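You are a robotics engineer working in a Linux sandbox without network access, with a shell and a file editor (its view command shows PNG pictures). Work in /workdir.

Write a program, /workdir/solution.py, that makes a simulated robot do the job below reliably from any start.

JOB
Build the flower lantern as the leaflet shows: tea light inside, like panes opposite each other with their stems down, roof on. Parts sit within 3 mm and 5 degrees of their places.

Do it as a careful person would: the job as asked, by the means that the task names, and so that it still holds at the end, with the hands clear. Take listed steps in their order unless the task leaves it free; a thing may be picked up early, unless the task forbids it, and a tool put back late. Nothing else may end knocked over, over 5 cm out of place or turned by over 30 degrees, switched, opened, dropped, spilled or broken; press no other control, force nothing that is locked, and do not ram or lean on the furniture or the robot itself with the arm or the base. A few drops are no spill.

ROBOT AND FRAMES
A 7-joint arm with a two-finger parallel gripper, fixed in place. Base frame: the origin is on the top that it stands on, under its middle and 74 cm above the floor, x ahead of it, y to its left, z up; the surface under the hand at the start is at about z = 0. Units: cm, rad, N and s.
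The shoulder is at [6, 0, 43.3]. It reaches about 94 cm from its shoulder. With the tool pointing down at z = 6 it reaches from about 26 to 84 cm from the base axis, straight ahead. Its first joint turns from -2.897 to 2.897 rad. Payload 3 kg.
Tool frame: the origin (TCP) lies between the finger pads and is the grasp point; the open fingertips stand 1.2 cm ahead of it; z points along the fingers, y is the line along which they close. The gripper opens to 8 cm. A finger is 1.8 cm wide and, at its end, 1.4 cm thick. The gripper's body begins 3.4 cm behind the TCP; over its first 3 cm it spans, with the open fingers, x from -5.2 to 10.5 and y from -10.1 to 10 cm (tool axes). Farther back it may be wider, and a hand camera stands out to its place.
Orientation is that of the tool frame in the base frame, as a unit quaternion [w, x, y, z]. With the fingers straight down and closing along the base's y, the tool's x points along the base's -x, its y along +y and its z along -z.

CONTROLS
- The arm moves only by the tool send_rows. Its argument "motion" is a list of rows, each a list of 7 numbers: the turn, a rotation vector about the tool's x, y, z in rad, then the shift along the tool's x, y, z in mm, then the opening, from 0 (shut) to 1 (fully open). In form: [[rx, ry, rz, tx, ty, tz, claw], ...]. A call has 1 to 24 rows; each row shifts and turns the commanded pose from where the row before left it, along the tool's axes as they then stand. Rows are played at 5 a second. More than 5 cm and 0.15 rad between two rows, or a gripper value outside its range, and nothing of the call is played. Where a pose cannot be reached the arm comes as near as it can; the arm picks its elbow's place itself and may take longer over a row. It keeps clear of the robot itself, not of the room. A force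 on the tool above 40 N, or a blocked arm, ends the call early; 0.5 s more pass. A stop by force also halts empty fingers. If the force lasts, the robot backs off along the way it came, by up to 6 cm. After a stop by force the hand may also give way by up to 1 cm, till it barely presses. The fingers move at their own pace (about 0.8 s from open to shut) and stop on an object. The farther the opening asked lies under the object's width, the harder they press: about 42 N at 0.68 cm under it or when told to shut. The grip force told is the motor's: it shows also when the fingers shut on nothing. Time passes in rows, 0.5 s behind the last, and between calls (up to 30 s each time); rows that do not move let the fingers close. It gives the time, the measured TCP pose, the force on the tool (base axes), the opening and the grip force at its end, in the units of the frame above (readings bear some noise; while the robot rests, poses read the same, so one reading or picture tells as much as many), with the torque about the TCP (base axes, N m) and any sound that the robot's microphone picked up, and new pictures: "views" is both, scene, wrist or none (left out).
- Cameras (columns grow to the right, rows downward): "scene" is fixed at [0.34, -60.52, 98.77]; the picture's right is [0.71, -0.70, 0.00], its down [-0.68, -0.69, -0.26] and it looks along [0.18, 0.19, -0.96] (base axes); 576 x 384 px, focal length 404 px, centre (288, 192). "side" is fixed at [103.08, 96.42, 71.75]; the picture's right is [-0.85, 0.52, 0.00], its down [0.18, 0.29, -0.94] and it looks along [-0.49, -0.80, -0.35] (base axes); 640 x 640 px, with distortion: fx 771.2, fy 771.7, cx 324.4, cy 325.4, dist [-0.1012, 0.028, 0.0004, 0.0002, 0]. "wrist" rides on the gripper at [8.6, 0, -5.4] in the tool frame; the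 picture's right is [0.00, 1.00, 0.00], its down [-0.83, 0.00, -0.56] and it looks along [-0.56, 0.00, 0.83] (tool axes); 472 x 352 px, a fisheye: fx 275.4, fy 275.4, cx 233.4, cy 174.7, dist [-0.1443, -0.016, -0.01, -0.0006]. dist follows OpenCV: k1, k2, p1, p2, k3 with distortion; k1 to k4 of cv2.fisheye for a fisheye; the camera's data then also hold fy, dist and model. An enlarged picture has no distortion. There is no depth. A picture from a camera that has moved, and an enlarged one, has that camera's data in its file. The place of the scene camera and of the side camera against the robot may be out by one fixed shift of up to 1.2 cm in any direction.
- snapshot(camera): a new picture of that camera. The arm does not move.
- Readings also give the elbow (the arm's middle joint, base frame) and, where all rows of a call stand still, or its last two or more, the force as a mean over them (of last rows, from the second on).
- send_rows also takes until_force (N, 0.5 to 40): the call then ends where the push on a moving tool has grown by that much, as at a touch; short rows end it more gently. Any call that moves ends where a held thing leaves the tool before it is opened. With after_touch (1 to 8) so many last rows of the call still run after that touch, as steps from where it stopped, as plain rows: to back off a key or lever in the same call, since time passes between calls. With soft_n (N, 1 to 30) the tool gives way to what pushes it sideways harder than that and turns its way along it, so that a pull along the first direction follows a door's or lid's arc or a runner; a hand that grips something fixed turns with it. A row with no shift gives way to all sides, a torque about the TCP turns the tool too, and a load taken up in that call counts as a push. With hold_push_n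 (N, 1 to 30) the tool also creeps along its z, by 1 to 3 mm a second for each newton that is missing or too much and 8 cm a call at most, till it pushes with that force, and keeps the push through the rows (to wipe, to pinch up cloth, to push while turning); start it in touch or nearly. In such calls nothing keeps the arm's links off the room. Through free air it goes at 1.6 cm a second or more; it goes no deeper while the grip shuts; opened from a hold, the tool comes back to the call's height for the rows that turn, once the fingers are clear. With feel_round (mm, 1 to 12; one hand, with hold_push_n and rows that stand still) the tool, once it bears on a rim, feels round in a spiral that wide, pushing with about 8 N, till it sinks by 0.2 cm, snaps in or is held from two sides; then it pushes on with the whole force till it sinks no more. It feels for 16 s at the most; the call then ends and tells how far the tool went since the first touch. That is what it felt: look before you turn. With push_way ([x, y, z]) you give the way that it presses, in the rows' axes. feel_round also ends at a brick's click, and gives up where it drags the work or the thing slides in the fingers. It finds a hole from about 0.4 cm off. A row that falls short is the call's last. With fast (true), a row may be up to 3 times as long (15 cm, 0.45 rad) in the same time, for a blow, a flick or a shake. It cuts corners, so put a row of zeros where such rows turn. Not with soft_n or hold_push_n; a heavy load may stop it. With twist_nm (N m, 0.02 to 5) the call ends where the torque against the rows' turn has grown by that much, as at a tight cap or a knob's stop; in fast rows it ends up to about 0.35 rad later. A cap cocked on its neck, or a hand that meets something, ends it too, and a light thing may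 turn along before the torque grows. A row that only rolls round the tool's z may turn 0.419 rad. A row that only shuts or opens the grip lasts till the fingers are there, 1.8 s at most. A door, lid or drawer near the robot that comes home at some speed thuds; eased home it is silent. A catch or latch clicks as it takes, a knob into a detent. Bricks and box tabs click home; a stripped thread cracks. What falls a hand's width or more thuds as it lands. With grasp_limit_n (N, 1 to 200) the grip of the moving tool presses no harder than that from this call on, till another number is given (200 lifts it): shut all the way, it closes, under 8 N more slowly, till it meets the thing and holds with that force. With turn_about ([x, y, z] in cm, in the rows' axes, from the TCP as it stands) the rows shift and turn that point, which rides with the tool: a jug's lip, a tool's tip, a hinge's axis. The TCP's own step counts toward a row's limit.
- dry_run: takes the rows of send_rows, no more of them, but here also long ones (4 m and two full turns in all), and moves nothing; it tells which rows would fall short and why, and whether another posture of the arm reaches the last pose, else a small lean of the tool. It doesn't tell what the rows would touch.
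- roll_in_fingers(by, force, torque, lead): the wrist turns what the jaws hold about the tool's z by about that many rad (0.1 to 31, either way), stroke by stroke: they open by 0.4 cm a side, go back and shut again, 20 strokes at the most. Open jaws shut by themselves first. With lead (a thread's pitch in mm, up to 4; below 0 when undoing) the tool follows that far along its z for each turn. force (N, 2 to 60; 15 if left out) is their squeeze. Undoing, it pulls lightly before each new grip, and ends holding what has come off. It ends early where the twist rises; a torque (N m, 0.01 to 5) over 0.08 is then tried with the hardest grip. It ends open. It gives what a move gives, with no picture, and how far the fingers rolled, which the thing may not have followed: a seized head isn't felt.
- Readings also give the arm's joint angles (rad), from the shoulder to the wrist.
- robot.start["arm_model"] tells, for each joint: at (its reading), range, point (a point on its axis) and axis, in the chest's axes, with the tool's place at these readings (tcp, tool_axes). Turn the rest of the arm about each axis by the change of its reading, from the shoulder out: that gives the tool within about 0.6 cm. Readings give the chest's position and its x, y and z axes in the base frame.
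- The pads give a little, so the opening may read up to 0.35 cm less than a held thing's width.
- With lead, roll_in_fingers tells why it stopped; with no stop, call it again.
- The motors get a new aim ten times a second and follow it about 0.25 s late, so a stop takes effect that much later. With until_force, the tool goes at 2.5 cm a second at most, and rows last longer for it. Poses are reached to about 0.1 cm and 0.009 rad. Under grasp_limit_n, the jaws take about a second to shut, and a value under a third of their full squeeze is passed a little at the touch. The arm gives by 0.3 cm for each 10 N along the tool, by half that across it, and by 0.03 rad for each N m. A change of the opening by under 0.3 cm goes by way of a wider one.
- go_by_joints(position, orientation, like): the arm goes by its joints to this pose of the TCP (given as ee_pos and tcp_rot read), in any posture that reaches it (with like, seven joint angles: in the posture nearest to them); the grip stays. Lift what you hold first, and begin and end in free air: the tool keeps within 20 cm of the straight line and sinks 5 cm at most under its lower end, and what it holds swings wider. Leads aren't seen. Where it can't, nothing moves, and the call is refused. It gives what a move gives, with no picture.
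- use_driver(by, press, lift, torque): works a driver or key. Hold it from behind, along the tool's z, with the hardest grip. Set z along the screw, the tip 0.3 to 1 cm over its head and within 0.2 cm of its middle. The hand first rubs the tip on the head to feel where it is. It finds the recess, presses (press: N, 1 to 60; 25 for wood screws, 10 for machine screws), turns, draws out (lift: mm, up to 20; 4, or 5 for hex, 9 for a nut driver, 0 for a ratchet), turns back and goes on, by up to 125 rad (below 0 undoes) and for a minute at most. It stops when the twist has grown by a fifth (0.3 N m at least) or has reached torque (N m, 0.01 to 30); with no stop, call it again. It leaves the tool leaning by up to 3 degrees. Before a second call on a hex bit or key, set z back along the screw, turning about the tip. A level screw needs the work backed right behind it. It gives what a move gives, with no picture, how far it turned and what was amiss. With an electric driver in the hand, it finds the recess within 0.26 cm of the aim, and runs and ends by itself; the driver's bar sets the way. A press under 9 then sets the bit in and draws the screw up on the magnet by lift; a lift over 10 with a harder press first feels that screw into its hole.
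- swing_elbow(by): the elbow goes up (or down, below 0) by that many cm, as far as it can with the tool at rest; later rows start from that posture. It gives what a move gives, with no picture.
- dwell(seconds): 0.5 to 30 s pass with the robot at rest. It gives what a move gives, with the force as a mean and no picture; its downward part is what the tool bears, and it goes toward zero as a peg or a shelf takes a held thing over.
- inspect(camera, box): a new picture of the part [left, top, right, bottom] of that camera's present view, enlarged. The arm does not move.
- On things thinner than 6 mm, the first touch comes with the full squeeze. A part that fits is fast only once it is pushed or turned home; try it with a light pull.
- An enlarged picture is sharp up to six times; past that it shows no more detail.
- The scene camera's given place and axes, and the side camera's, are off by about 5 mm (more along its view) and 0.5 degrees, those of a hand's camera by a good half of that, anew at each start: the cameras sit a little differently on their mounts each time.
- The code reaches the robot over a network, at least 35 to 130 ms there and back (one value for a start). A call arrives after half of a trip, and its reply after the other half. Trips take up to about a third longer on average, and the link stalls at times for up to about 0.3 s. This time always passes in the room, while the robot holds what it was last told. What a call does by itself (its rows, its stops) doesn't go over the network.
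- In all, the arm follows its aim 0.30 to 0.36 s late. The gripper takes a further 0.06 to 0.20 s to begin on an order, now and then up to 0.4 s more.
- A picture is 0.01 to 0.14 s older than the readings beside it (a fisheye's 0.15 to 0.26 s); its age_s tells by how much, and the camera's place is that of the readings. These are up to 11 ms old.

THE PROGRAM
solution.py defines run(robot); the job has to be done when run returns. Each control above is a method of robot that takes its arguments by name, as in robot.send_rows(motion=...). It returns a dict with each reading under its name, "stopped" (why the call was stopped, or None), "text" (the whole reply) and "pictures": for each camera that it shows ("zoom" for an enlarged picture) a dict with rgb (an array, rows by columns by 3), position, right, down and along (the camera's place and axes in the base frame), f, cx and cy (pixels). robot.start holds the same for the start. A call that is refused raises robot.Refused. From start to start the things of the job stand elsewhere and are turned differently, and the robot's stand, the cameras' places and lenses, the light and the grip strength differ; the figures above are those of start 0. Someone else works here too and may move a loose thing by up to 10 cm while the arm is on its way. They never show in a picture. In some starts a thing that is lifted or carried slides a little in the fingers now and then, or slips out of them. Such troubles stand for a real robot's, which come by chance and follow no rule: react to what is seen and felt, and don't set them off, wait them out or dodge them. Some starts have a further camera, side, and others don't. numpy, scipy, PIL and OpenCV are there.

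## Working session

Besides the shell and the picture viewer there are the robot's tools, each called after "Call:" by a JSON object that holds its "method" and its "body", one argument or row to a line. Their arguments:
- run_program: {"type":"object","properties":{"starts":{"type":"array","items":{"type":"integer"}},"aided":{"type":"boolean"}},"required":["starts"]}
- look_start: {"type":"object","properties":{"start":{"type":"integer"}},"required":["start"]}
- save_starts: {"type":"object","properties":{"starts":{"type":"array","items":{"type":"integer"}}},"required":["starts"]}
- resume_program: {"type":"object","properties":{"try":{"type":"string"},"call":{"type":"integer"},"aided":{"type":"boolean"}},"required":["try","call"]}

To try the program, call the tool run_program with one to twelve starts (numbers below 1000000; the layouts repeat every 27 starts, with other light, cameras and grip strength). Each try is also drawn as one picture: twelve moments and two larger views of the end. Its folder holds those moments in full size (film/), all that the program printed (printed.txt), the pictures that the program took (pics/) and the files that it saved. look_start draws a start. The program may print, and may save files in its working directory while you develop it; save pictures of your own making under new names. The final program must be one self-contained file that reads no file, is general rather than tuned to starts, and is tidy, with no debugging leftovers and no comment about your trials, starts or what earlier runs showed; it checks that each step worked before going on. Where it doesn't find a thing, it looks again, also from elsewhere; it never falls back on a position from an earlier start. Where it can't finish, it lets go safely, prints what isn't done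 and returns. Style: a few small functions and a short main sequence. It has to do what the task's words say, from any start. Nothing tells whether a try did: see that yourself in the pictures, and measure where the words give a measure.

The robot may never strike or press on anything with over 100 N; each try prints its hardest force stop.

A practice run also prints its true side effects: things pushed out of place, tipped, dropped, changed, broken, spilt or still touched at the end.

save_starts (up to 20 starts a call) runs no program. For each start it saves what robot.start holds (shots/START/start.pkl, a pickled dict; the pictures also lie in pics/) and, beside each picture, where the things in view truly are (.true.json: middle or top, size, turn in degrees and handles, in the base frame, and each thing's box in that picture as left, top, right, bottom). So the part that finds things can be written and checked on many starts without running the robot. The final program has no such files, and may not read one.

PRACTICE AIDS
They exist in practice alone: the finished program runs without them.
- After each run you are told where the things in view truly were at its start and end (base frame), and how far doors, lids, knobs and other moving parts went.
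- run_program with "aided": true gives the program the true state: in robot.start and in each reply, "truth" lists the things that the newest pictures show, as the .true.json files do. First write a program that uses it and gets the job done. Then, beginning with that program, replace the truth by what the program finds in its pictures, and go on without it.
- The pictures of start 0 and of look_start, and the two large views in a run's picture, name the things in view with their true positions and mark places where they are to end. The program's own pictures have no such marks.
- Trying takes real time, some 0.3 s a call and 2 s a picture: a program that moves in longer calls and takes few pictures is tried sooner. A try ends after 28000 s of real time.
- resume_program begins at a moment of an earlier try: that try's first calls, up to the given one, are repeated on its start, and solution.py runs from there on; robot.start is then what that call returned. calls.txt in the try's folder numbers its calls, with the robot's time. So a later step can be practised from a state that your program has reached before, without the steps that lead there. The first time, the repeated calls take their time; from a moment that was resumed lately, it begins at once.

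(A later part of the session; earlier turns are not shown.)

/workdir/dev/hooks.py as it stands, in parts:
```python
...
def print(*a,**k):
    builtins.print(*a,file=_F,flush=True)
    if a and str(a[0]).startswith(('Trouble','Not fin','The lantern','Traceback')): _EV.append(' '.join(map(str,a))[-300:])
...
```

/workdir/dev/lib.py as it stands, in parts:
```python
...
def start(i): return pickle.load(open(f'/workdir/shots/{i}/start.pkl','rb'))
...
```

Call:
{"method": "run_program", "body": {
  "starts": [588959,704174,481740,371997,354207,560875,771977,302534,832378,471398,956127,803503]
}}

```text
start 588959: the program ran to its end; ended at 454 s after 296 calls; force stops 0; side effects: none; picture: runs/029_start588959/film.png
truly, at the start (base frame, cm): slate lantern base middle [44.1, -21.0, 1.6], turned -21.0 degrees; battery tea light middle [50.7, -7.8, 1.9], turned 170.0 degrees; grooved post middle [20.2, -18.5, 7.2], turned 17.0 degrees; grooved post middle [18.5, -12.7, 7.2], turned 107.0 degrees; grooved post middle [26.0, -16.8, 7.2], turned 107.0 degrees; grooved post middle [24.3, -11.0, 7.2], turned -163.0 degrees; fern pane middle [62.0, -30.6, 6.1], turned -15.0 degrees; daisy pane middle [63.1, -26.4, 6.1], turned -15.0 degrees; fern pane middle [64.2, -22.1, 6.1], turned -15.0 degrees; daisy pane middle [65.3, -17.9, 6.1], turned -15.0 degrees; lantern roof middle [8.8, -30.0, 2.8], turned -4.0 degrees; lantern leaflet middle [39.3, 10.2, 13.3], turned -3.0 degrees; pane holder middle [63.7, -24.2, 1.5], turned -15.0 degrees; post holder middle [22.3, -14.7, 1.5], turned 17.0 degrees
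truly, at the end (base frame, cm): slate lantern base middle [44.1, -21.0, 1.6], turned -21.0 degrees; battery tea light middle [44.1, -21.0, 4.5], turned 162.0 degrees; grooved post middle [41.8, -15.5, 7.1], turned -111.0 degrees; grooved post middle [38.7, -23.3, 7.1], turned -21.0 degrees; grooved post middle [46.5, -26.4, 7.1], turned 68.0 degrees; grooved post middle [49.6, -18.6, 7.1], turned 158.0 degrees; fern pane middle [42.7, -24.9, 7.9], turned -21.0 degrees; daisy pane middle [40.2, -19.4, 7.9], turned -112.0 degrees; fern pane middle [45.6, -17.0, 7.9], turned -21.0 degrees; daisy pane middle [48.1, -22.5, 7.9], turned 69.0 degrees; lantern roof middle [44.2, -20.9, 15.1], turned 158.0 degrees; pane holder middle [63.7, -24.2, 1.5], turned -15.0 degrees; post holder middle [22.3, -14.7, 1.5], turned 17.0 degrees; lantern leaflet middle [39.3, 10.2, 13.3], turned -3.0 degrees
The lantern is built.

start 704174: the program ran to its end; ended at 496 s after 357 calls; force stops 0; side effects: none; picture: runs/029_start704174/film.png
truly, at the start (base frame, cm): slate lantern base middle [23.5, -44.2, 1.6], turned -17.0 degrees; battery tea light middle [20.9, -80.6, 1.9], turned 48.0 degrees; grooved post middle [14.4, -22.4, 7.2], turned -102.0 degrees; grooved post middle [20.3, -23.6, 7.2], turned -12.0 degrees; grooved post middle [13.2, -28.3, 7.2], turned -12.0 degrees; grooved post middle [19.1, -29.5, 7.2], turned 78.0 degrees; fern pane middle [7.1, -62.6, 6.1], turned -94.0 degrees; daisy pane middle [11.5, -62.9, 6.1], turned -94.0 degrees; fern pane middle [15.9, -63.2, 6.1], turned -94.0 degrees; daisy pane middle [20.2, -63.5, 6.1], turned -94.0 degrees; lantern roof middle [24.8, -10.8, 2.8], turned -81.0 degrees; post holder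 middle [16.7, -25.9, 1.5], turned -102.0 degrees; pane holder middle [13.7, -63.1, 1.5], turned -94.0 degrees; lantern leaflet middle [53.6, -46.0, 13.3], turned -98.0 degrees
truly, at the end (base frame, cm): slate lantern base middle [23.5, -44.2, 1.6], turned -17.0 degrees; battery tea light middle [23.5, -44.2, 4.5], turned 132.0 degrees; grooved post middle [20.7, -39.0, 7.1], turned -107.0 degrees; grooved post middle [26.3, -49.4, 7.1], turned 73.0 degrees; grooved post middle [18.3, -47.0, 7.1], turned -17.0 degrees; grooved post middle [28.8, -41.4, 7.1], turned 163.0 degrees; fern pane middle [22.4, -48.2, 7.9], turned -17.0 degrees; daisy pane middle [19.5, -43.0, 7.9], turned -107.0 degrees; fern pane middle [24.7, -40.2, 7.9], turned -17.0 degrees; daisy pane middle [27.6, -45.5, 7.9], turned -107.0 degrees; lantern roof middle [23.6, -44.1, 15.1], turned -17.0 degrees; post holder middle [16.7, -25.9, 1.5], turned -102.0 degrees; pane holder middle [13.6, -63.1, 1.5], turned -94.0 degrees; lantern leaflet middle [53.6, -46.0, 13.3], turned -98.0 degrees
The lantern is built.

start 481740: the program ran to its end; ended at 525 s after 345 calls; force stops 0; side effects: none; picture: runs/029_start481740/film.png
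truly, at the start (base frame, cm): slate lantern base middle [46.3, -20.7, 1.6], turned 25.0 degrees; battery tea light middle [68.5, -30.0, 1.9], turned -131.0 degrees; grooved post middle [21.5, -12.6, 7.2], turned -5.0 degrees; grooved post middle [22.0, -6.6, 7.2], turned 85.0 degrees; grooved post middle [27.5, -13.2, 7.2], turned 85.0 degrees; grooved post middle [28.0, -7.2, 7.2], turned 175.0 degrees; fern pane middle [67.2, -18.5, 6.1], turned 11.0 degrees; daisy pane middle [66.4, -14.2, 6.1], turned 11.0 degrees; fern pane middle [65.6, -9.8, 6.1], turned 11.0 degrees; daisy pane middle [64.8, -5.5, 6.1], turned 11.0 degrees; lantern roof middle [5.6, -21.5, 2.8], turned 29.0 degrees; post holder middle [24.8, -9.9, 1.5], turned -5.0 degrees
truly, at the end (base frame, cm): slate lantern base middle [46.3, -20.7, 1.6], turned 25.0 degrees; battery tea light middle [46.4, -20.7, 4.5], turned -124.0 degrees; grooved post middle [51.9, -22.7, 7.1], turned 115.0 degrees; grooved post middle [40.7, -18.7, 7.1], turned -65.0 degrees; grooved post middle [44.3, -26.3, 7.1], turned 25.0 degrees; grooved post middle [48.3, -15.1, 7.1], turned -155.0 degrees; fern pane middle [48.1, -24.5, 7.9], turned 25.0 degrees; daisy pane middle [42.5, -22.6, 7.9], turned -65.0 degrees; fern pane middle [44.4, -16.9, 7.9], turned 25.0 degrees; daisy pane middle [50.1, -18.9, 7.9], turned -65.0 degrees; lantern roof middle [46.3, -20.7, 15.1], turned -155.0 degrees; pane holder middle [66.0, -12.0, 1.5], turned 11.0 degrees; post holder middle [24.8, -9.9, 1.5], turned -5.0 degrees; lantern leaflet middle [42.1, 13.1, 13.3], turned -4.0 degrees
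The lantern is built.

start 371997: the program ran to its end; ended at 430 s after 294 calls; force stops 0; side effects: none; picture: runs/029_start371997/film.png
truly, at the start (base frame, cm): slate lantern base middle [34.4, 39.1, 1.6], turned 58.0 degrees; battery tea light middle [1.0, 72.3, 1.9], turned -132.0 degrees; grooved post middle [14.0, 27.7, 7.2], turned 106.0 degrees; grooved post middle [8.3, 26.0, 7.2], turned -164.0 degrees; grooved post middle [12.3, 33.4, 7.2], turned -164.0 degrees; grooved post middle [6.6, 31.7, 7.2], turned -74.0 degrees; fern pane middle [24.2, 65.6, 6.1], turned 121.0 degrees; daisy pane middle [20.4, 63.3, 6.1], turned 121.0 degrees; fern pane middle [16.7, 61.0, 6.1], turned 121.0 degrees; daisy pane middle [12.9, 58.8, 6.1], turned 121.0 degrees; lantern roof middle [28.6, 21.1, 2.8], turned 88.0 degrees; post holder middle [10.3, 29.7, 1.5], turned 106.0 degrees; pane holder middle [18.6, 62.2, 1.5], turned 121.0 degrees; lantern leaflet middle [-13.4, 50.3, 13.3], turned 90.0 degrees
truly, at the end (base frame, cm): slate lantern base middle [34.4, 39.1, 1.6], turned 58.0 degrees; battery tea light middle [34.3, 39.1, 4.5], turned 177.0 degrees; grooved post middle [33.1, 44.9, 7.1], turned -121.0 degrees; grooved post middle [35.7, 33.4, 7.1], turned 58.0 degrees; grooved post middle [40.2, 40.4, 7.1], turned 148.0 degrees; grooved post middle [28.6, 37.8, 7.1], turned -32.0 degrees; fern pane middle [32.1, 35.6, 7.9], turned 148.0 degrees; daisy pane middle [30.8, 41.3, 7.9], turned 58.0 degrees; fern pane middle [36.6, 42.7, 7.9], turned 148.0 degrees; daisy pane middle [38.0, 36.9, 7.9], turned 58.0 degrees; lantern roof middle [34.3, 39.1, 15.1], turned 58.0 degrees; post holder middle [10.3, 29.7, 1.5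], turned 106.0 degrees; pane holder middle [18.6, 62.2, 1.5], turned 121.0 degrees
The lantern is built.

start 354207: the program ran to its end; ended at 496 s after 318 calls; force stops 0; side effects: none; picture: runs/029_start354207/film.png
truly, at the start (base frame, cm): slate lantern base middle [43.8, -15.2, 1.6], turned 69.0 degrees; battery tea light middle [61.5, -34.3, 1.9], turned 151.0 degrees; grooved post middle [18.6, -16.1, 7.2], turned 6.0 degrees; grooved post middle [18.0, -10.1, 7.2], turned 96.0 degrees; grooved post middle [24.6, -15.5, 7.2], turned 96.0 degrees; grooved post middle [24.0, -9.5, 7.2], turned -174.0 degrees; fern pane middle [62.7, -26.8, 6.1], turned -5.0 degrees; daisy pane middle [63.1, -22.4, 6.1], turned -5.0 degrees; fern pane middle [63.5, -18.0, 6.1], turned -5.0 degrees; daisy pane middle [63.9, -13.6, 6.1], turned -5.0 degrees; lantern roof middle [8.9, -29.1, 2.8], turned 28.0 degrees; post holder middle [21.3, -12.8, 1.5], turned 6.0 degrees
truly, at the end (base frame, cm): slate lantern base middle [43.8, -15.2, 1.6], turned 69.0 degrees; battery tea light middle [43.9, -15.2, 4.5], turned 177.0 degrees; grooved post middle [41.4, -9.7, 7.1], turned -111.0 degrees; grooved post middle [38.3, -17.6, 7.1], turned -21.0 degrees; grooved post middle [46.2, -20.6, 7.1], turned 68.0 degrees; grooved post middle [49.2, -12.8, 7.1], turned 159.0 degrees; fern pane middle [42.2, -19.1, 7.9], turned -21.0 degrees; daisy pane middle [39.9, -13.6, 7.9], turned 69.0 degrees; fern pane middle [45.3, -11.2, 7.9], turned -21.0 degrees; daisy pane middle [47.8, -16.7, 7.9], turned 69.0 degrees; lantern roof middle [43.8, -15.2, 15.1], turned 159.0 degrees; lantern leaflet middle [44.2, 11.8, 13.3], turned -10.0 degrees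; pane holder middle [63.3, -20.2, 1.5], turned -5.0 degrees; post holder middle [21.3, -12.8, 1.5], turned 6.0 degrees
The lantern is built.

start 560875: the program ran to its end; ended at 522 s after 346 calls; force stops 0; side effects: none; picture: runs/029_start560875/film.png
truly, at the start (base frame, cm): slate lantern base middle [42.6, -29.6, 1.6], turned -67.0 degrees; battery tea light middle [83.3, -34.6, 1.9], turned -19.0 degrees; grooved post middle [21.9, -22.1, 7.2], turned -6.0 degrees; grooved post middle [22.6, -16.2, 7.2], turned 84.0 degrees; grooved post middle [27.9, -22.8, 7.2], turned 84.0 degrees; grooved post middle [28.5, -16.8, 7.2], turned 174.0 degrees; fern pane middle [66.1, -23.8, 6.1], turned -8.0 degrees; daisy pane middle [66.7, -19.4, 6.1], turned -8.0 degrees; fern pane middle [67.3, -15.0, 6.1], turned -8.0 degrees; daisy pane middle [68.0, -10.7, 6.1], turned -8.0 degrees; lantern roof middle [9.4, -24.3, 2.8], turned 4.0 degrees; post holder middle [25.2, -19.5, 1.5], turned -6.0 degrees; pane holder middle [67.0, -17.2, 1.5], turned -8.0 degrees; lantern leaflet middle [39.6, 9.6, 13.3], turned 9.0 degrees
truly, at the end (base frame, cm): slate lantern base middle [42.6, -29.6, 1.6], turned -67.0 degrees; battery tea light middle [42.6, -29.7, 4.5], turned 64.0 degrees; grooved post middle [44.8, -24.1, 7.1], turned -158.0 degrees; grooved post middle [37.0, -27.3, 7.1], turned -67.0 degrees; grooved post middle [48.0, -31.9, 7.1], turned 113.0 degrees; grooved post middle [40.3, -35.1, 7.1], turned 23.0 degrees; fern pane middle [44.1, -33.5, 7.9], turned 23.0 degrees; daisy pane middle [38.6, -31.2, 7.9], turned -67.0 degrees; fern pane middle [40.9, -25.8, 7.9], turned -158.0 degrees; daisy pane middle [46.4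, -28.0, 7.9], turned -68.0 degrees; lantern roof middle [42.6, -29.5, 15.1], turned -157.0 degrees; post holder middle [25.2, -19.5, 1.5], turned -6.0 degrees; pane holder middle [67.0, -17.2, 1.5], turned -8.0 degrees; lantern leaflet middle [39.6, 9.6, 13.3], turned 9.0 degrees
The lantern is built.

start 771977: the program ran to its end; ended at 482 s after 319 calls; force stops 0; side effects: none; picture: runs/029_start771977/film.png
truly, at the start (base frame, cm): slate lantern base middle [42.7, -22.2, 1.6], turned 174.0 degrees; battery tea light middle [85.1, -15.5, 1.9], turned -13.0 degrees; grooved post middle [23.1, -23.5, 7.2], turned -3.0 degrees; grooved post middle [23.5, -17.5, 7.2], turned 87.0 degrees; grooved post middle [29.1, -23.9, 7.2], turned 87.0 degrees; grooved post middle [29.5, -17.9, 7.2], turned 177.0 degrees; fern pane middle [57.0, -33.5, 6.1], turned -4.0 degrees; daisy pane middle [57.3, -29.2, 6.1], turned -4.0 degrees; fern pane middle [57.6, -24.8, 6.1], turned -4.0 degrees; daisy pane middle [58.0, -20.4, 6.1], turned -4.0 degrees; lantern roof middle [11.0, -23.8, 2.8], turned 13.0 degrees; pane holder middle [57.5, -27.0, 1.5], turned -4.0 degrees; post holder middle [26.3, -20.7, 1.5], turned -3.0 degrees
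truly, at the end (base frame, cm): slate lantern base middle [42.7, -22.2, 1.6], turned 174.0 degrees; battery tea light middle [42.7, -22.2, 4.5], turned 47.0 degrees; grooved post middle [47.4, -18.4, 7.1], turned 174.0 degrees; grooved post middle [38.1, -25.9, 7.1], turned -6.0 degrees; grooved post middle [46.5, -26.8, 7.1], turned 84.0 degrees; grooved post middle [39.0, -17.5, 7.1], turned -95.0 degrees; fern pane middle [42.3, -26.4, 7.9], turned -6.0 degrees; daisy pane middle [38.5, -21.7, 7.9], turned -96.0 degrees; fern pane middle [43.2, -18.0, 7.9], turned -6.0 degrees; daisy pane middle [47.0, -22.6, 7.9], turned -96.0 degrees; lantern roof middle [42.7, -22.2, 15.1], turned -96.0 degrees; pane holder middle [57.5, -27.0, 1.5], turned -4.0 degrees; post holder middle [26.3, -20.7, 1.5], turned -3.0 degrees; lantern leaflet middle [42.0, 9.9, 13.3], turned 13.0 degrees
The lantern is built.

start 302534: the program ran to its end; ended at 506 s after 351 calls; force stops 0; side effects: none; picture: runs/029_start302534/film.png
truly, at the start (base frame, cm): slate lantern base middle [44.5, -29.2, 1.6], turned -27.0 degrees; battery tea light middle [44.8, -12.2, 1.9], turned -29.0 degrees; grooved post middle [21.5, -15.8, 7.2], turned -7.0 degrees; grooved post middle [22.2, -9.9, 7.2], turned 83.0 degrees; grooved post middle [27.5, -16.5, 7.2], turned 83.0 degrees; grooved post middle [28.2, -10.6, 7.2], turned 173.0 degrees; fern pane middle [66.2, -27.4, 6.1], turned -10.0 degrees; daisy pane middle [67.0, -23.1, 6.1], turned -10.0 degrees; fern pane middle [67.8, -18.7, 6.1], turned -10.0 degrees; daisy pane middle [68.5, -14.4, 6.1], turned -10.0 degrees; lantern roof middle [5.9, -19.4, 2.8], turned 15.0 degrees; post holder middle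 [24.8, -13.2, 1.5], turned -7.0 degrees
truly, at the end (base frame, cm): slate lantern base middle [44.5, -29.2, 1.6], turned -27.0 degrees; battery tea light middle [44.5, -29.1, 4.5], turned -16.0 degrees; grooved post middle [42.7, -23.5, 7.1], turned -117.0 degrees; grooved post middle [46.3, -34.8, 7.1], turned 63.0 degrees; grooved post middle [50.1, -27.4, 7.1], turned 152.0 degrees; grooved post middle [38.8, -31.0, 7.1], turned -28.0 degrees; fern pane middle [42.5, -32.9, 7.9], turned -27.0 degrees; daisy pane middle [40.8, -27.2, 7.9], turned 63.0 degrees; fern pane middle [46.4, -25.4, 7.9], turned -27.0 degrees; daisy pane middle [48.2, -31.1, 7.9], turned -117.0 degrees; lantern roof middle [44.5, -29.2, 15.1], turned -27.0 degrees; pane holder middle [67.4, -20.9, 1.5], turned -10.0 degrees; post holder middle [24.8, -13.2, 1.5], turned -7.0 degrees; lantern leaflet middle [47.1, 10.2, 13.3], turned -3.0 degrees
The lantern is built.

start 832378: the program ran to its end; ended at 551 s after 381 calls; force stops 0; side effects: none; picture: runs/029_start832378/film.png
truly, at the start (base frame, cm): slate lantern base middle [39.6, -25.2, 1.6], turned -98.0 degrees; battery tea light middle [52.5, -40.3, 1.9], turned -127.0 degrees; grooved post middle [19.1, -21.8, 7.2], turned -1.0 degrees; grooved post middle [19.2, -15.8, 7.2], turned 89.0 degrees; grooved post middle [25.1, -21.9, 7.2], turned 89.0 degrees; grooved post middle [25.2, -15.9, 7.2], turned 179.0 degrees; fern pane middle [60.7, -19.0, 6.1], turned -25.0 degrees; daisy pane middle [62.5, -15.0, 6.1], turned -25.0 degrees; fern pane middle [64.4, -11.1, 6.1], turned -25.0 degrees; daisy pane middle [66.2, -7.1, 6.1], turned -25.0 degrees; lantern roof middle [6.5, -27.7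, 2.8], turned -36.0 degrees; post holder middle [22.2, -18.9, 1.5], turned -1.0 degrees
truly, at the end (base frame, cm): slate lantern base middle [39.6, -25.2, 1.6], turned -98.0 degrees; battery tea light middle [39.6, -25.2, 4.5], turned -126.0 degrees; grooved post middle [44.4, -21.6, 7.1], turned 172.0 degrees; grooved post middle [36.0, -20.5, 7.1], turned -97.0 degrees; grooved post middle [43.2, -29.9, 7.1], turned 82.0 degrees; grooved post middle [34.9, -28.8, 7.1], turned -8.0 degrees; fern pane middle [39.1, -29.4, 7.9], turned -8.0 degrees; daisy pane middle [35.5, -24.6, 7.9], turned -97.0 degrees; fern pane middle [40.2, -21.1, 7.9], turned -8.0 degrees; daisy pane middle [43.8, -25.7, 7.9], turned -98.0 degrees; lantern roof middle [39.7, -25.1, 15.1], turned -98.0 degrees; post holder middle [22.2, -18.9, 1.5], turned -1.0 degrees; pane holder middle [63.5, -13.0, 1.5], turned -25.0 degrees; lantern leaflet middle [37.0, 10.2, 13.3], turned 1.0 degrees
Trouble: the leaflet isn't to be seen
The lantern is built.

start 471398: the program ran to its end; ended at 486 s after 306 calls; force stops 0; side effects: none; picture: runs/029_start471398/film.png
truly, at the start (base frame, cm): slate lantern base middle [37.6, 8.9, 1.6], turned 177.0 degrees; battery tea light middle [51.8, 26.4, 1.9], turned -138.0 degrees; grooved post middle [18.1, 15.3, 7.2], turned -14.0 degrees; grooved post middle [19.6, 21.2, 7.2], turned 76.0 degrees; grooved post middle [24.0, 13.9, 7.2], turned 76.0 degrees; grooved post middle [25.4, 19.7, 7.2], turned 166.0 degrees; fern pane middle [66.9, 7.4, 6.1], turned 13.0 degrees; daisy pane middle [65.9, 11.6, 6.1], turned 13.0 degrees; fern pane middle [64.9, 15.9, 6.1], turned 13.0 degrees; daisy pane middle [63.9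, 20.2, 6.1], turned 13.0 degrees; lantern roof middle [6.4, 32.4, 2.8], turned -6.0 degrees; lantern leaflet middle [39.8, 47.3, 13.3], turned 6.0 degrees; post holder middle [21.8, 17.5, 1.5], turned -14.0 degrees
truly, at the end (base frame, cm): slate lantern base middle [37.6, 8.9, 1.6], turned 177.0 degrees; battery tea light middle [37.6, 8.9, 4.5], turned -81.0 degrees; grooved post middle [41.6, 4.5, 7.1], turned 87.0 degrees; grooved post middle [42.0, 12.9, 7.1], turned 177.0 degrees; grooved post middle [33.6, 13.4, 7.1], turned -93.0 degrees; grooved post middle [33.2, 5.0, 7.1], turned -3.0 degrees; fern pane middle [37.4, 4.8, 7.9], turned -3.0 degrees; daisy pane middle [33.4, 9.1, 7.9], turned -93.0 degrees; fern pane middle [37.8, 13.2, 7.9], turned -3.0 degrees; daisy pane middle [41.8, 8.8, 7.9], turned 87.0 degrees; lantern roof middle [37.6, 9.0, 15.1], turned -3.0 degrees; post holder middle [21.8, 17.5, 1.5], turned -14.0 degrees; pane holder middle [65.4, 13.8, 1.5], turned 13.0 degrees; lantern leaflet middle [39.8, 47.3, 13.3], turned 6.0 degrees
The lantern is built.

start 956127: the program ran to its end; ended at 583 s after 389 calls; force stops 0; side effects: none; picture: runs/029_start956127/film.png
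truly, at the start (base frame, cm): slate lantern base middle [47.1, -11.7, 1.6], turned 9.0 degrees; battery tea light middle [77.1, 15.5, 1.9], turned -173.0 degrees; grooved post middle [24.2, -15.0, 7.2], turned 47.0 degrees; grooved post middle [19.8, -10.9, 7.2], turned 137.0 degrees; grooved post middle [28.3, -10.6, 7.2], turned 137.0 degrees; grooved post middle [23.9, -6.5, 7.2], turned -133.0 degrees; fern pane middle [67.0, 5.6, 6.1], turned 72.0 degrees; daisy pane middle [62.8, 7.0, 6.1], turned 72.0 degrees; fern pane middle [58.6, 8.4, 6.1], turned 72.0 degrees; daisy pane middle [54.4, 9.7, 6.1], turned 72.0 degrees; lantern roof middle [23.9, -36.8, 2.8], turned 35.0 degrees; pane holder middle [60.7, 7.7, 1.5], turned 72.0 degrees; lantern leaflet middle [32.1, 24.4, 13.3], turned 29.0 degrees; post holder middle [24.0, -10.8, 1.5], turned 47.0 degrees
truly, at the end (base frame, cm): slate lantern base middle [47.1, -11.7, 1.6], turned 9.0 degrees; battery tea light middle [47.1, -11.6, 4.5], turned 125.0 degrees; grooved post middle [50.6, -6.9, 7.1], turned -171.0 degrees; grooved post middle [42.3, -8.2, 7.1], turned -81.0 degrees; grooved post middle [52.0, -15.2, 7.1], turned 99.0 degrees; grooved post middle [43.7, -16.5, 7.1], turned 9.0 degrees; fern pane middle [47.7, -15.8, 7.9], turned 9.0 degrees; daisy pane middle [43.0, -12.3, 7.9], turned 99.0 degrees; fern pane middle [46.4, -7.5, 7.9], turned 9.0 degrees; daisy pane middle [51.3, -11.1, 7.9], turned 99.0 degrees; lantern roof middle [47.2, -11.7, 15.1], turned 99.0 degrees; post holder middle [24.0, -10.8, 1.5], turned 47.0 degrees; pane holder middle [60.7, 7.7, 1.5], turned 72.0 degrees; lantern leaflet middle [32.1, 24.4, 13.3], turned 29.0 degrees
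Trouble: the post slid in the fingers and was set back
Trouble: the fern pane has slipped out
The lantern is built.

start 803503: the program ran to its end; ended at 1001 s after 755 calls; force stops 0; side effects: none; picture: runs/029_start803503/film.png
truly, at the start (base frame, cm): slate lantern base middle [9.8, -28.1, 1.6], turned 4.0 degrees; battery tea light middle [27.9, -27.6, 1.9], turned 74.0 degrees; grooved post middle [24.2, -8.5, 7.2], turned -86.0 degrees; grooved post middle [30.1, -8.1, 7.2], turned 4.0 degrees; grooved post middle [24.6, -14.5, 7.2], turned 4.0 degrees; grooved post middle [30.6, -14.1, 7.2], turned 94.0 degrees; fern pane middle [20.1, -42.6, 6.1], turned -123.0 degrees; daisy pane middle [23.8, -45.0, 6.1], turned -123.0 degrees; fern pane middle [27.5, -47.4, 6.1], turned -123.0 degrees; daisy pane middle [31.1, -49.8, 6.1], turned -123.0 degrees; lantern roof middle [26.3, 11.6, 2.8], turned -70.0 degrees; pane holder middle [25.6, -46.2, 1.5], turned -123.0 degrees; lantern leaflet middle [52.1, -26.4, 13.3], turned -87.0 degrees
truly, at the end (base frame, cm): slate lantern base middle [9.8, -28.1, 1.6], turned 4.0 degrees; battery tea light middle [9.8, -28.1, 4.5], turned 93.0 degrees; grooved post middle [24.2, -8.5, 7.2], turned -86.0 degrees; grooved post middle [14.0, -24.1, 3.7], turned -78.0 degrees; grooved post middle [24.6, -14.5, 7.2], turned 4.0 degrees; grooved post middle [5.9, -32.5, 7.1], turned 4.0 degrees; fern pane middle [20.1, -42.6, 6.1], turned -123.0 degrees; daisy pane middle [23.8, -45.0, 6.1], turned -123.0 degrees; fern pane middle [27.5, -47.4, 6.1], turned -123.0 degrees; daisy pane middle [31.1, -49.8, 6.1], turned -123.0 degrees; lantern roof middle [26.3, 11.6, 2.8], turned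 -70.0 degrees; pane holder middle [25.6, -46.2, 1.5], turned -123.0 degrees; post holder middle [27.4, -11.3, 1.5], turned -86.0 degrees
Trouble: the arm was stopped on its way (the held thing left the tool; the commanded pose is now the measured one)
Trouble: the post isn't seen in its seat
Trouble: the post isn't seen in its seat
Trouble: the post isn't seen in its seat
Trouble: the post isn't seen in its seat
Trouble: the post isn't seen in its seat
Trouble: the post isn't seen in its seat
Trouble: the post isn't seen in its seat
Not finished, as the post isn't in its place. Still to set in: post, post, post, fern pane, fern pane, daisy pane, daisy pane, roof
```

```bash
cd /workdir && grep -B7 -A1 -m2 'left the tool' runs/027_start71020/log.txt | cut -c1-230 | tail -12; grep -n -m1 -B10 -A2 'left the tool' runs/029_start803503/calls.txt | cut -c1-260; head -3 runs/029_start803503/calls.txt | cut -c1-200
```

```text
LOC clasp post ok 0.97 pic [108] f572 [24.2 -8.4  7.2] d [-0.06 -0.02  0.  ] [ 0.    -0.    -0.002] ERR [-0.04  0.07 -0.05] yaw -0.1 tilt 0
   358 send 500.4 [24.19, -8.39, 14.9] F [ 0.1 -0.2  0.4] T [-0.01, 0.04, -0.02] w 3.46 0.0  
   359 send 502.9 [24.19, -8.39, 11.14] F [-0.9  0.2  0.4] T [0.02, -0.02, -0.01] w 3.46 0.1  
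   360 send 504.6 [24.18, -8.39, 11.15] F [-0.3  0.   0.5] T [0.02, -0.03, -0.01] w 1.78 30.5  
   361 send 506.9 [24.15, -8.37, 15.65] F [ 0.7 -0.1 -0.9] T [-0.01, 0.0, 0.02] w 1.78 30.5  
LOC see_held post ok 0.98 pic [109] f344 [24.1 -8.5 11.6] d [ 0.11 -0.   -0.03] [ 0.001 -0.004  0.001] ERR [-0.05  0.01 -0.08] yaw 0.0 tilt 0
   363 go_b 509.5 [20.75, -27.8, 20.31] F [ 0.5 -0.2  0.2] T [-0.01, 0.01, 0.02] w 1.78 31.5 q [-0.83  0.23 -0.55  2.57 -2.38 -0.44 -2.06] dq 0.05  
   364 go_b 512.0 [14.51, -31.88, 16.01] F [-0.1  0.6 -0.2] T [-0.02, 0.01, -0.01] w 0.0 24.0 q [-1.    0.28 -0.53  2.63 -2.14 -0.18 -1.02] dq 0.11 the held thing left the tool; the commanded pose is now the  
Trouble: the arm was stopped on its way (the held thing left the tool; the commanded pose is now the measured one)
   365 dwel 513.1 [14.52, -31.89, 16.02] F [ 0.2  0.1 -0. ] T [0.05, -0.02, 0.0] w 0.0 24.8  
1 1.1 s dwell
2 2.5 s send_rows
3 4.3 s go_by_joints
```

View /workdir/runs/029_start803503/film.png

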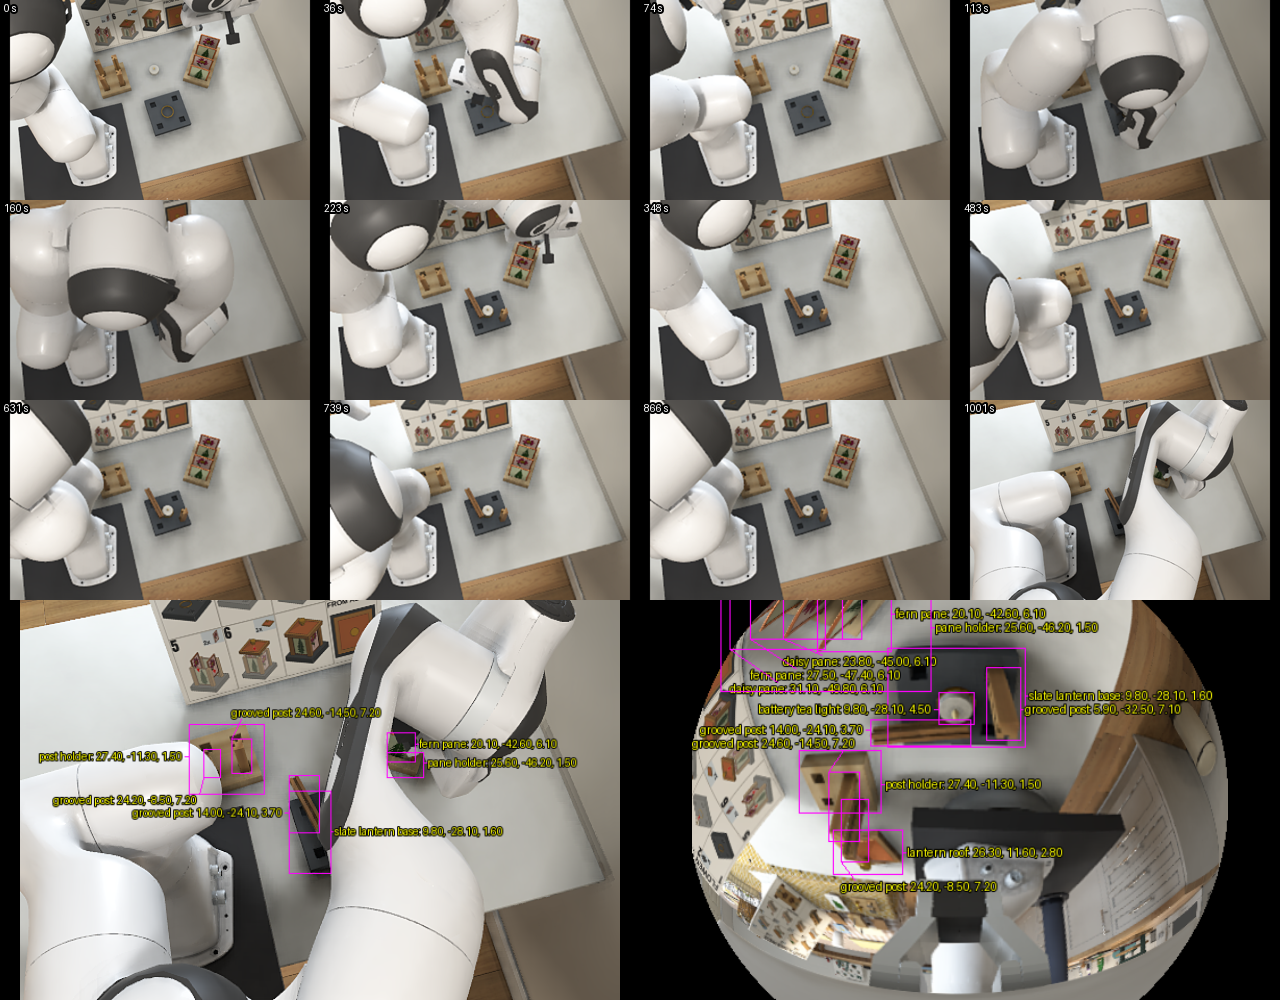

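```bash
cd /workdir && awk '$2>140 && $2<200' runs/029_start803503/calls.txt | tr '\n' ';'; ls runs/029_start803503/pics | head -80 | tr '\n' ' '; cat runs/029_start803503/pics/$(ls runs/029_start803503/pics | grep json | sed -n 30p) | head -c 700
```

```text
101 140.5 s dwell;102 140.6 s inspect;103 140.8 s inspect;104 142.9 s send_rows;105 143.9 s send_rows;106 145.0 s send_rows;107 147.7 s send_rows;108 149.2 s send_rows;109 149.3 s inspect;110 149.4 s inspect;111 150.8 s send_rows;112 151.8 s send_rows;113 152.9 s send_rows;114 154.0 s send_rows;115 156.5 s send_rows;116 158.0 s send_rows;117 158.1 s inspect;118 158.3 s inspect;119 159.6 s send_rows;120 160.7 s send_rows;121 164.2 s send_rows;122 167.6 s send_rows;123 169.2 s send_rows;124 171.1 s send_rows;125 171.2 s inspect;126 173.0 s send_rows;127 174.7 s go_by_joints;128 177.5 s go_by_joints;129 178.8 s go_by_joints;130 179.9 s send_rows;131 179.9 s inspect;132 181.0 s send_rows;133 183.5 s send_rows;134 185.4 s send_rows;135 187.7 s send_rows;136 187.8 s inspect;137 190.3 s go_by_joints;138 192.7 s go_by_joints;139 193.8 s dwell;140 195.7 s send_rows;141 198.2 s go_by_joints;000_scene.json 000_scene.png 000_side.json 000_side.png 000_wrist.json 000_wrist.png 006_wrist.json 006_wrist.png 007_zoom.json 007_zoom.png 008_zoom.json 008_zoom.png 009_zoom.json 009_zoom.png 013_wrist.json 013_wrist.png 016_wrist.json 016_wrist.png 017_zoom.json 017_zoom.png 024_zoom.json 024_zoom.png 031_zoom.json 031_zoom.png 039_zoom.json 039_zoom.png 045_wrist.json 045_wrist.png 046_zoom.json 046_zoom.png 047_zoom.json 047_zoom.png 048_zoom.json 048_zoom.png 049_zoom.json 049_zoom.png 050_zoom.json 050_zoom.png 054_wrist.json 054_wrist.png 057_wrist.json 057_wrist.png 058_zoom.json 058_zoom.png 062_wrist.json 062_wrist.png 067_wrist.json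 067_wrist.png 068_zoom.json 068_zoom.png 073_zoom.json 073_zoom.png 078_zoom.json 078_zoom.png 084_zoom.json 084_zoom.png 091_zoom.json 091_zoom.png 098_zoom.json 098_zoom.png 099_zoom.json 099_zoom.png 107_zoom.json 107_zoom.png 113_zoom.json 113_zoom.png 119_zoom.json 119_zoom.png 123_zoom.json 123_zoom.png 124_zoom.json 124_zoom.png 131_zoom.json 131_zoom.png 132_zoom.json 132_zoom.png 140_zoom.json 140_zoom.png 141_zoom.json 141_zoom.png {"position": [11.61, -36.5, 13.48], "right": [-0.9804, -0.197, -0.0005], "down": [-0.1633, 0.8114, 0.5613], "along": [-0.1101, 0.5503, -0.8276], "f": 241.8, "cx": 231.6, "cy": 117.9, "age_s": 0.208}
```

```bash
cd /workdir && cat > solution.py <<'E'
def run(robot):
    print(robot.start["text"][:900])
    r=robot.snapshot(camera="wrist")
    print([ (t['name'],t['centre'],t['tilt']) for t in r.get("truth",[]) if 'grooved' in t['name'] or 'light' in t['name']])
E
```

```text
(no output)
```

Call:
{"method": "resume_program", "body": {
  "try": "029_start803503",
  "call": 137,
  "aided": true
}}

```text
start 803503: the program ran to its end; ended at 190 s after 1 calls; force stops 0; side effects: lt post1 is still touched; picture: runs/030_start803503/film.png
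truly, at the start (base frame, cm): slate lantern base middle [9.8, -28.1, 1.6], turned 4.0 degrees; battery tea light middle [27.9, -27.6, 1.9], turned 74.0 degrees; grooved post middle [24.2, -8.5, 7.2], turned -86.0 degrees; grooved post middle [30.1, -8.1, 7.2], turned 4.0 degrees; grooved post middle [24.6, -14.5, 7.2], turned 4.0 degrees; grooved post middle [30.6, -14.1, 7.2], turned 94.0 degrees; fern pane middle [20.1, -42.6, 6.1], turned -123.0 degrees; daisy pane middle [23.8, -45.0, 6.1], turned -123.0 degrees; fern pane middle [27.5, -47.4, 6.1], turned -123.0 degrees; daisy pane middle [31.1, -49.8, 6.1], turned -123.0 degrees; lantern roof middle [26.3, 11.6, 2.8], turned -70.0 degrees; pane holder middle [25.6, -46.2, 1.5], turned -123.0 degrees; lantern leaflet middle [52.1, -26.4, 13.3], turned -87.0 degrees
truly, at the end (base frame, cm): slate lantern base middle [9.8, -28.1, 1.6], turned 4.0 degrees; battery tea light middle [9.9, -28.1, 4.5], turned 92.0 degrees; grooved post middle [24.2, -8.5, 7.2], turned -86.0 degrees; grooved post middle [30.5, -17.4, 16.6], turned -54.0 degrees; grooved post middle [24.6, -14.5, 7.2], turned 4.0 degrees; grooved post middle [5.9, -32.5, 7.1], turned 4.0 degrees; fern pane middle [20.1, -42.6, 6.1], turned -123.0 degrees; daisy pane middle [23.8, -45.0, 6.1], turned -123.0 degrees; fern pane middle [27.5, -47.4, 6.1], turned -123.0 degrees; daisy pane middle [31.1, -49.8, 6.1], turned -123.0 degrees; lantern roof middle [26.3, 11.6, 2.8], turned -70.0 degrees; post holder middle [27.4, -11.3, 1.5], turned -86.0 degrees; lantern leaflet middle [52.1, -26.4, 13.3], turned -87.0 degrees; pane holder middle [25.6, -46.2, 1.5], turned -123.0 degrees
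time_s: 190.3
ee_pos: [30.28, -17.48, 20.77]
tcp_rot: [-0.016, 0.89, -0.455, 0.02]
contact_force: [-0.4, 0.6, -1.0]
wrist_torque: [0.01, -0.01, 0.02]
width: 1.78
grip_force: 30.6
joint angles: [-0.082, 0.227, -0.695, 2.536, -2.691, -0.44, -0.225]
elbow: [18.55, -6.06, 72.79]
chest position: [0.0, 0.0, 43.3]
chest axes: [[1.0, 0.0, 0.0], [0.0, 1.0, 0.0], [0.0, 0.0, 1.0]]
[('battery tea light', [9.9, -28.1, 4.5], 0), ('grooved post', [24.2, -8.5, 7.2], 0), ('grooved post', [30.5, -17.4, 16.6], 3), ('grooved post', [24.6, -14.5, 7.2], 0), ('grooved post', [5.9, -32.5, 7.1], 0)]
```

Call:
{"method": "resume_program", "body": {
  "try": "029_start803503",
  "call": 138,
  "aided": true
}}

```text
start 803503: the program ran to its end; ended at 193 s after 1 calls; force stops 0; side effects: lt post1 is still touched; picture: runs/031_start803503/film.png
truly, at the start (base frame, cm): slate lantern base middle [9.8, -28.1, 1.6], turned 4.0 degrees; battery tea light middle [27.9, -27.6, 1.9], turned 74.0 degrees; grooved post middle [24.2, -8.5, 7.2], turned -86.0 degrees; grooved post middle [30.1, -8.1, 7.2], turned 4.0 degrees; grooved post middle [24.6, -14.5, 7.2], turned 4.0 degrees; grooved post middle [30.6, -14.1, 7.2], turned 94.0 degrees; fern pane middle [20.1, -42.6, 6.1], turned -123.0 degrees; daisy pane middle [23.8, -45.0, 6.1], turned -123.0 degrees; fern pane middle [27.5, -47.4, 6.1], turned -123.0 degrees; daisy pane middle [31.1, -49.8, 6.1], turned -123.0 degrees; lantern roof middle [26.3, 11.6, 2.8], turned -70.0 degrees; pane holder middle [25.6, -46.2, 1.5], turned -123.0 degrees; lantern leaflet middle [52.1, -26.4, 13.3], turned -87.0 degrees
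truly, at the end (base frame, cm): slate lantern base middle [9.8, -28.1, 1.6], turned 4.0 degrees; battery tea light middle [9.9, -28.1, 4.5], turned 92.0 degrees; grooved post middle [24.2, -8.5, 7.2], turned -86.0 degrees; grooved post middle [15.0, -28.8, 16.1], turned -148.0 degrees; grooved post middle [24.6, -14.5, 7.2], turned 4.0 degrees; grooved post middle [5.9, -32.5, 7.1], turned 4.0 degrees; fern pane middle [20.1, -42.6, 6.1], turned -123.0 degrees; daisy pane middle [23.8, -45.0, 6.1], turned -123.0 degrees; fern pane middle [27.5, -47.4, 6.1], turned -123.0 degrees; daisy pane middle [31.1, -49.8, 6.1], turned -123.0 degrees; lantern roof middle [26.3, 11.6, 2.8], turned -70.0 degrees; pane holder middle [25.6, -46.2, 1.5], turned -123.0 degrees; post holder middle [27.4, -11.3, 1.5], turned -86.0 degrees; lantern leaflet middle [52.1, -26.4, 13.3], turned -87.0 degrees
time_s: 192.4
ee_pos: [14.68, -28.53, 20.21]
tcp_rot: [0.02, -0.272, 0.961, -0.043]
contact_force: [-0.1, 0.5, -0.9]
wrist_torque: [0.02, 0.01, 0.02]
width: 1.78
grip_force: 30.6
joint angles: [-0.756, 0.195, -0.691, 2.585, -2.634, -0.367, 0.684]
elbow: [11.15, -12.06, 73.19]
chest position: [0.0, 0.0, 43.3]
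chest axes: [[1.0, -0.0001, 0.0], [0.0001, 1.0, 0.0], [0.0, 0.0, 1.0]]
[('battery tea light', [9.9, -28.1, 4.5], 0), ('grooved post', [24.2, -8.5, 7.2], 0), ('grooved post', [15.0, -28.8, 16.1], 5), ('grooved post', [24.6, -14.5, 7.2], 0), ('grooved post', [5.9, -32.5, 7.1], 0)]
```

```bash
cd /workdir && cat src/[a-g]_*.py | grep -v '# DEV' > /tmp/clean.py && diff /tmp/clean.py dev/solution_029.py && echo same; cp dev/solution_029.py solution.py && python -c "import solution; print('ok')" && wc solution.py && ls runs | tail -5
```

```text
same
ok
 1324  8276 65222 solution.py
029_start803503
029_start832378
029_start956127
030_start803503
031_start803503
```

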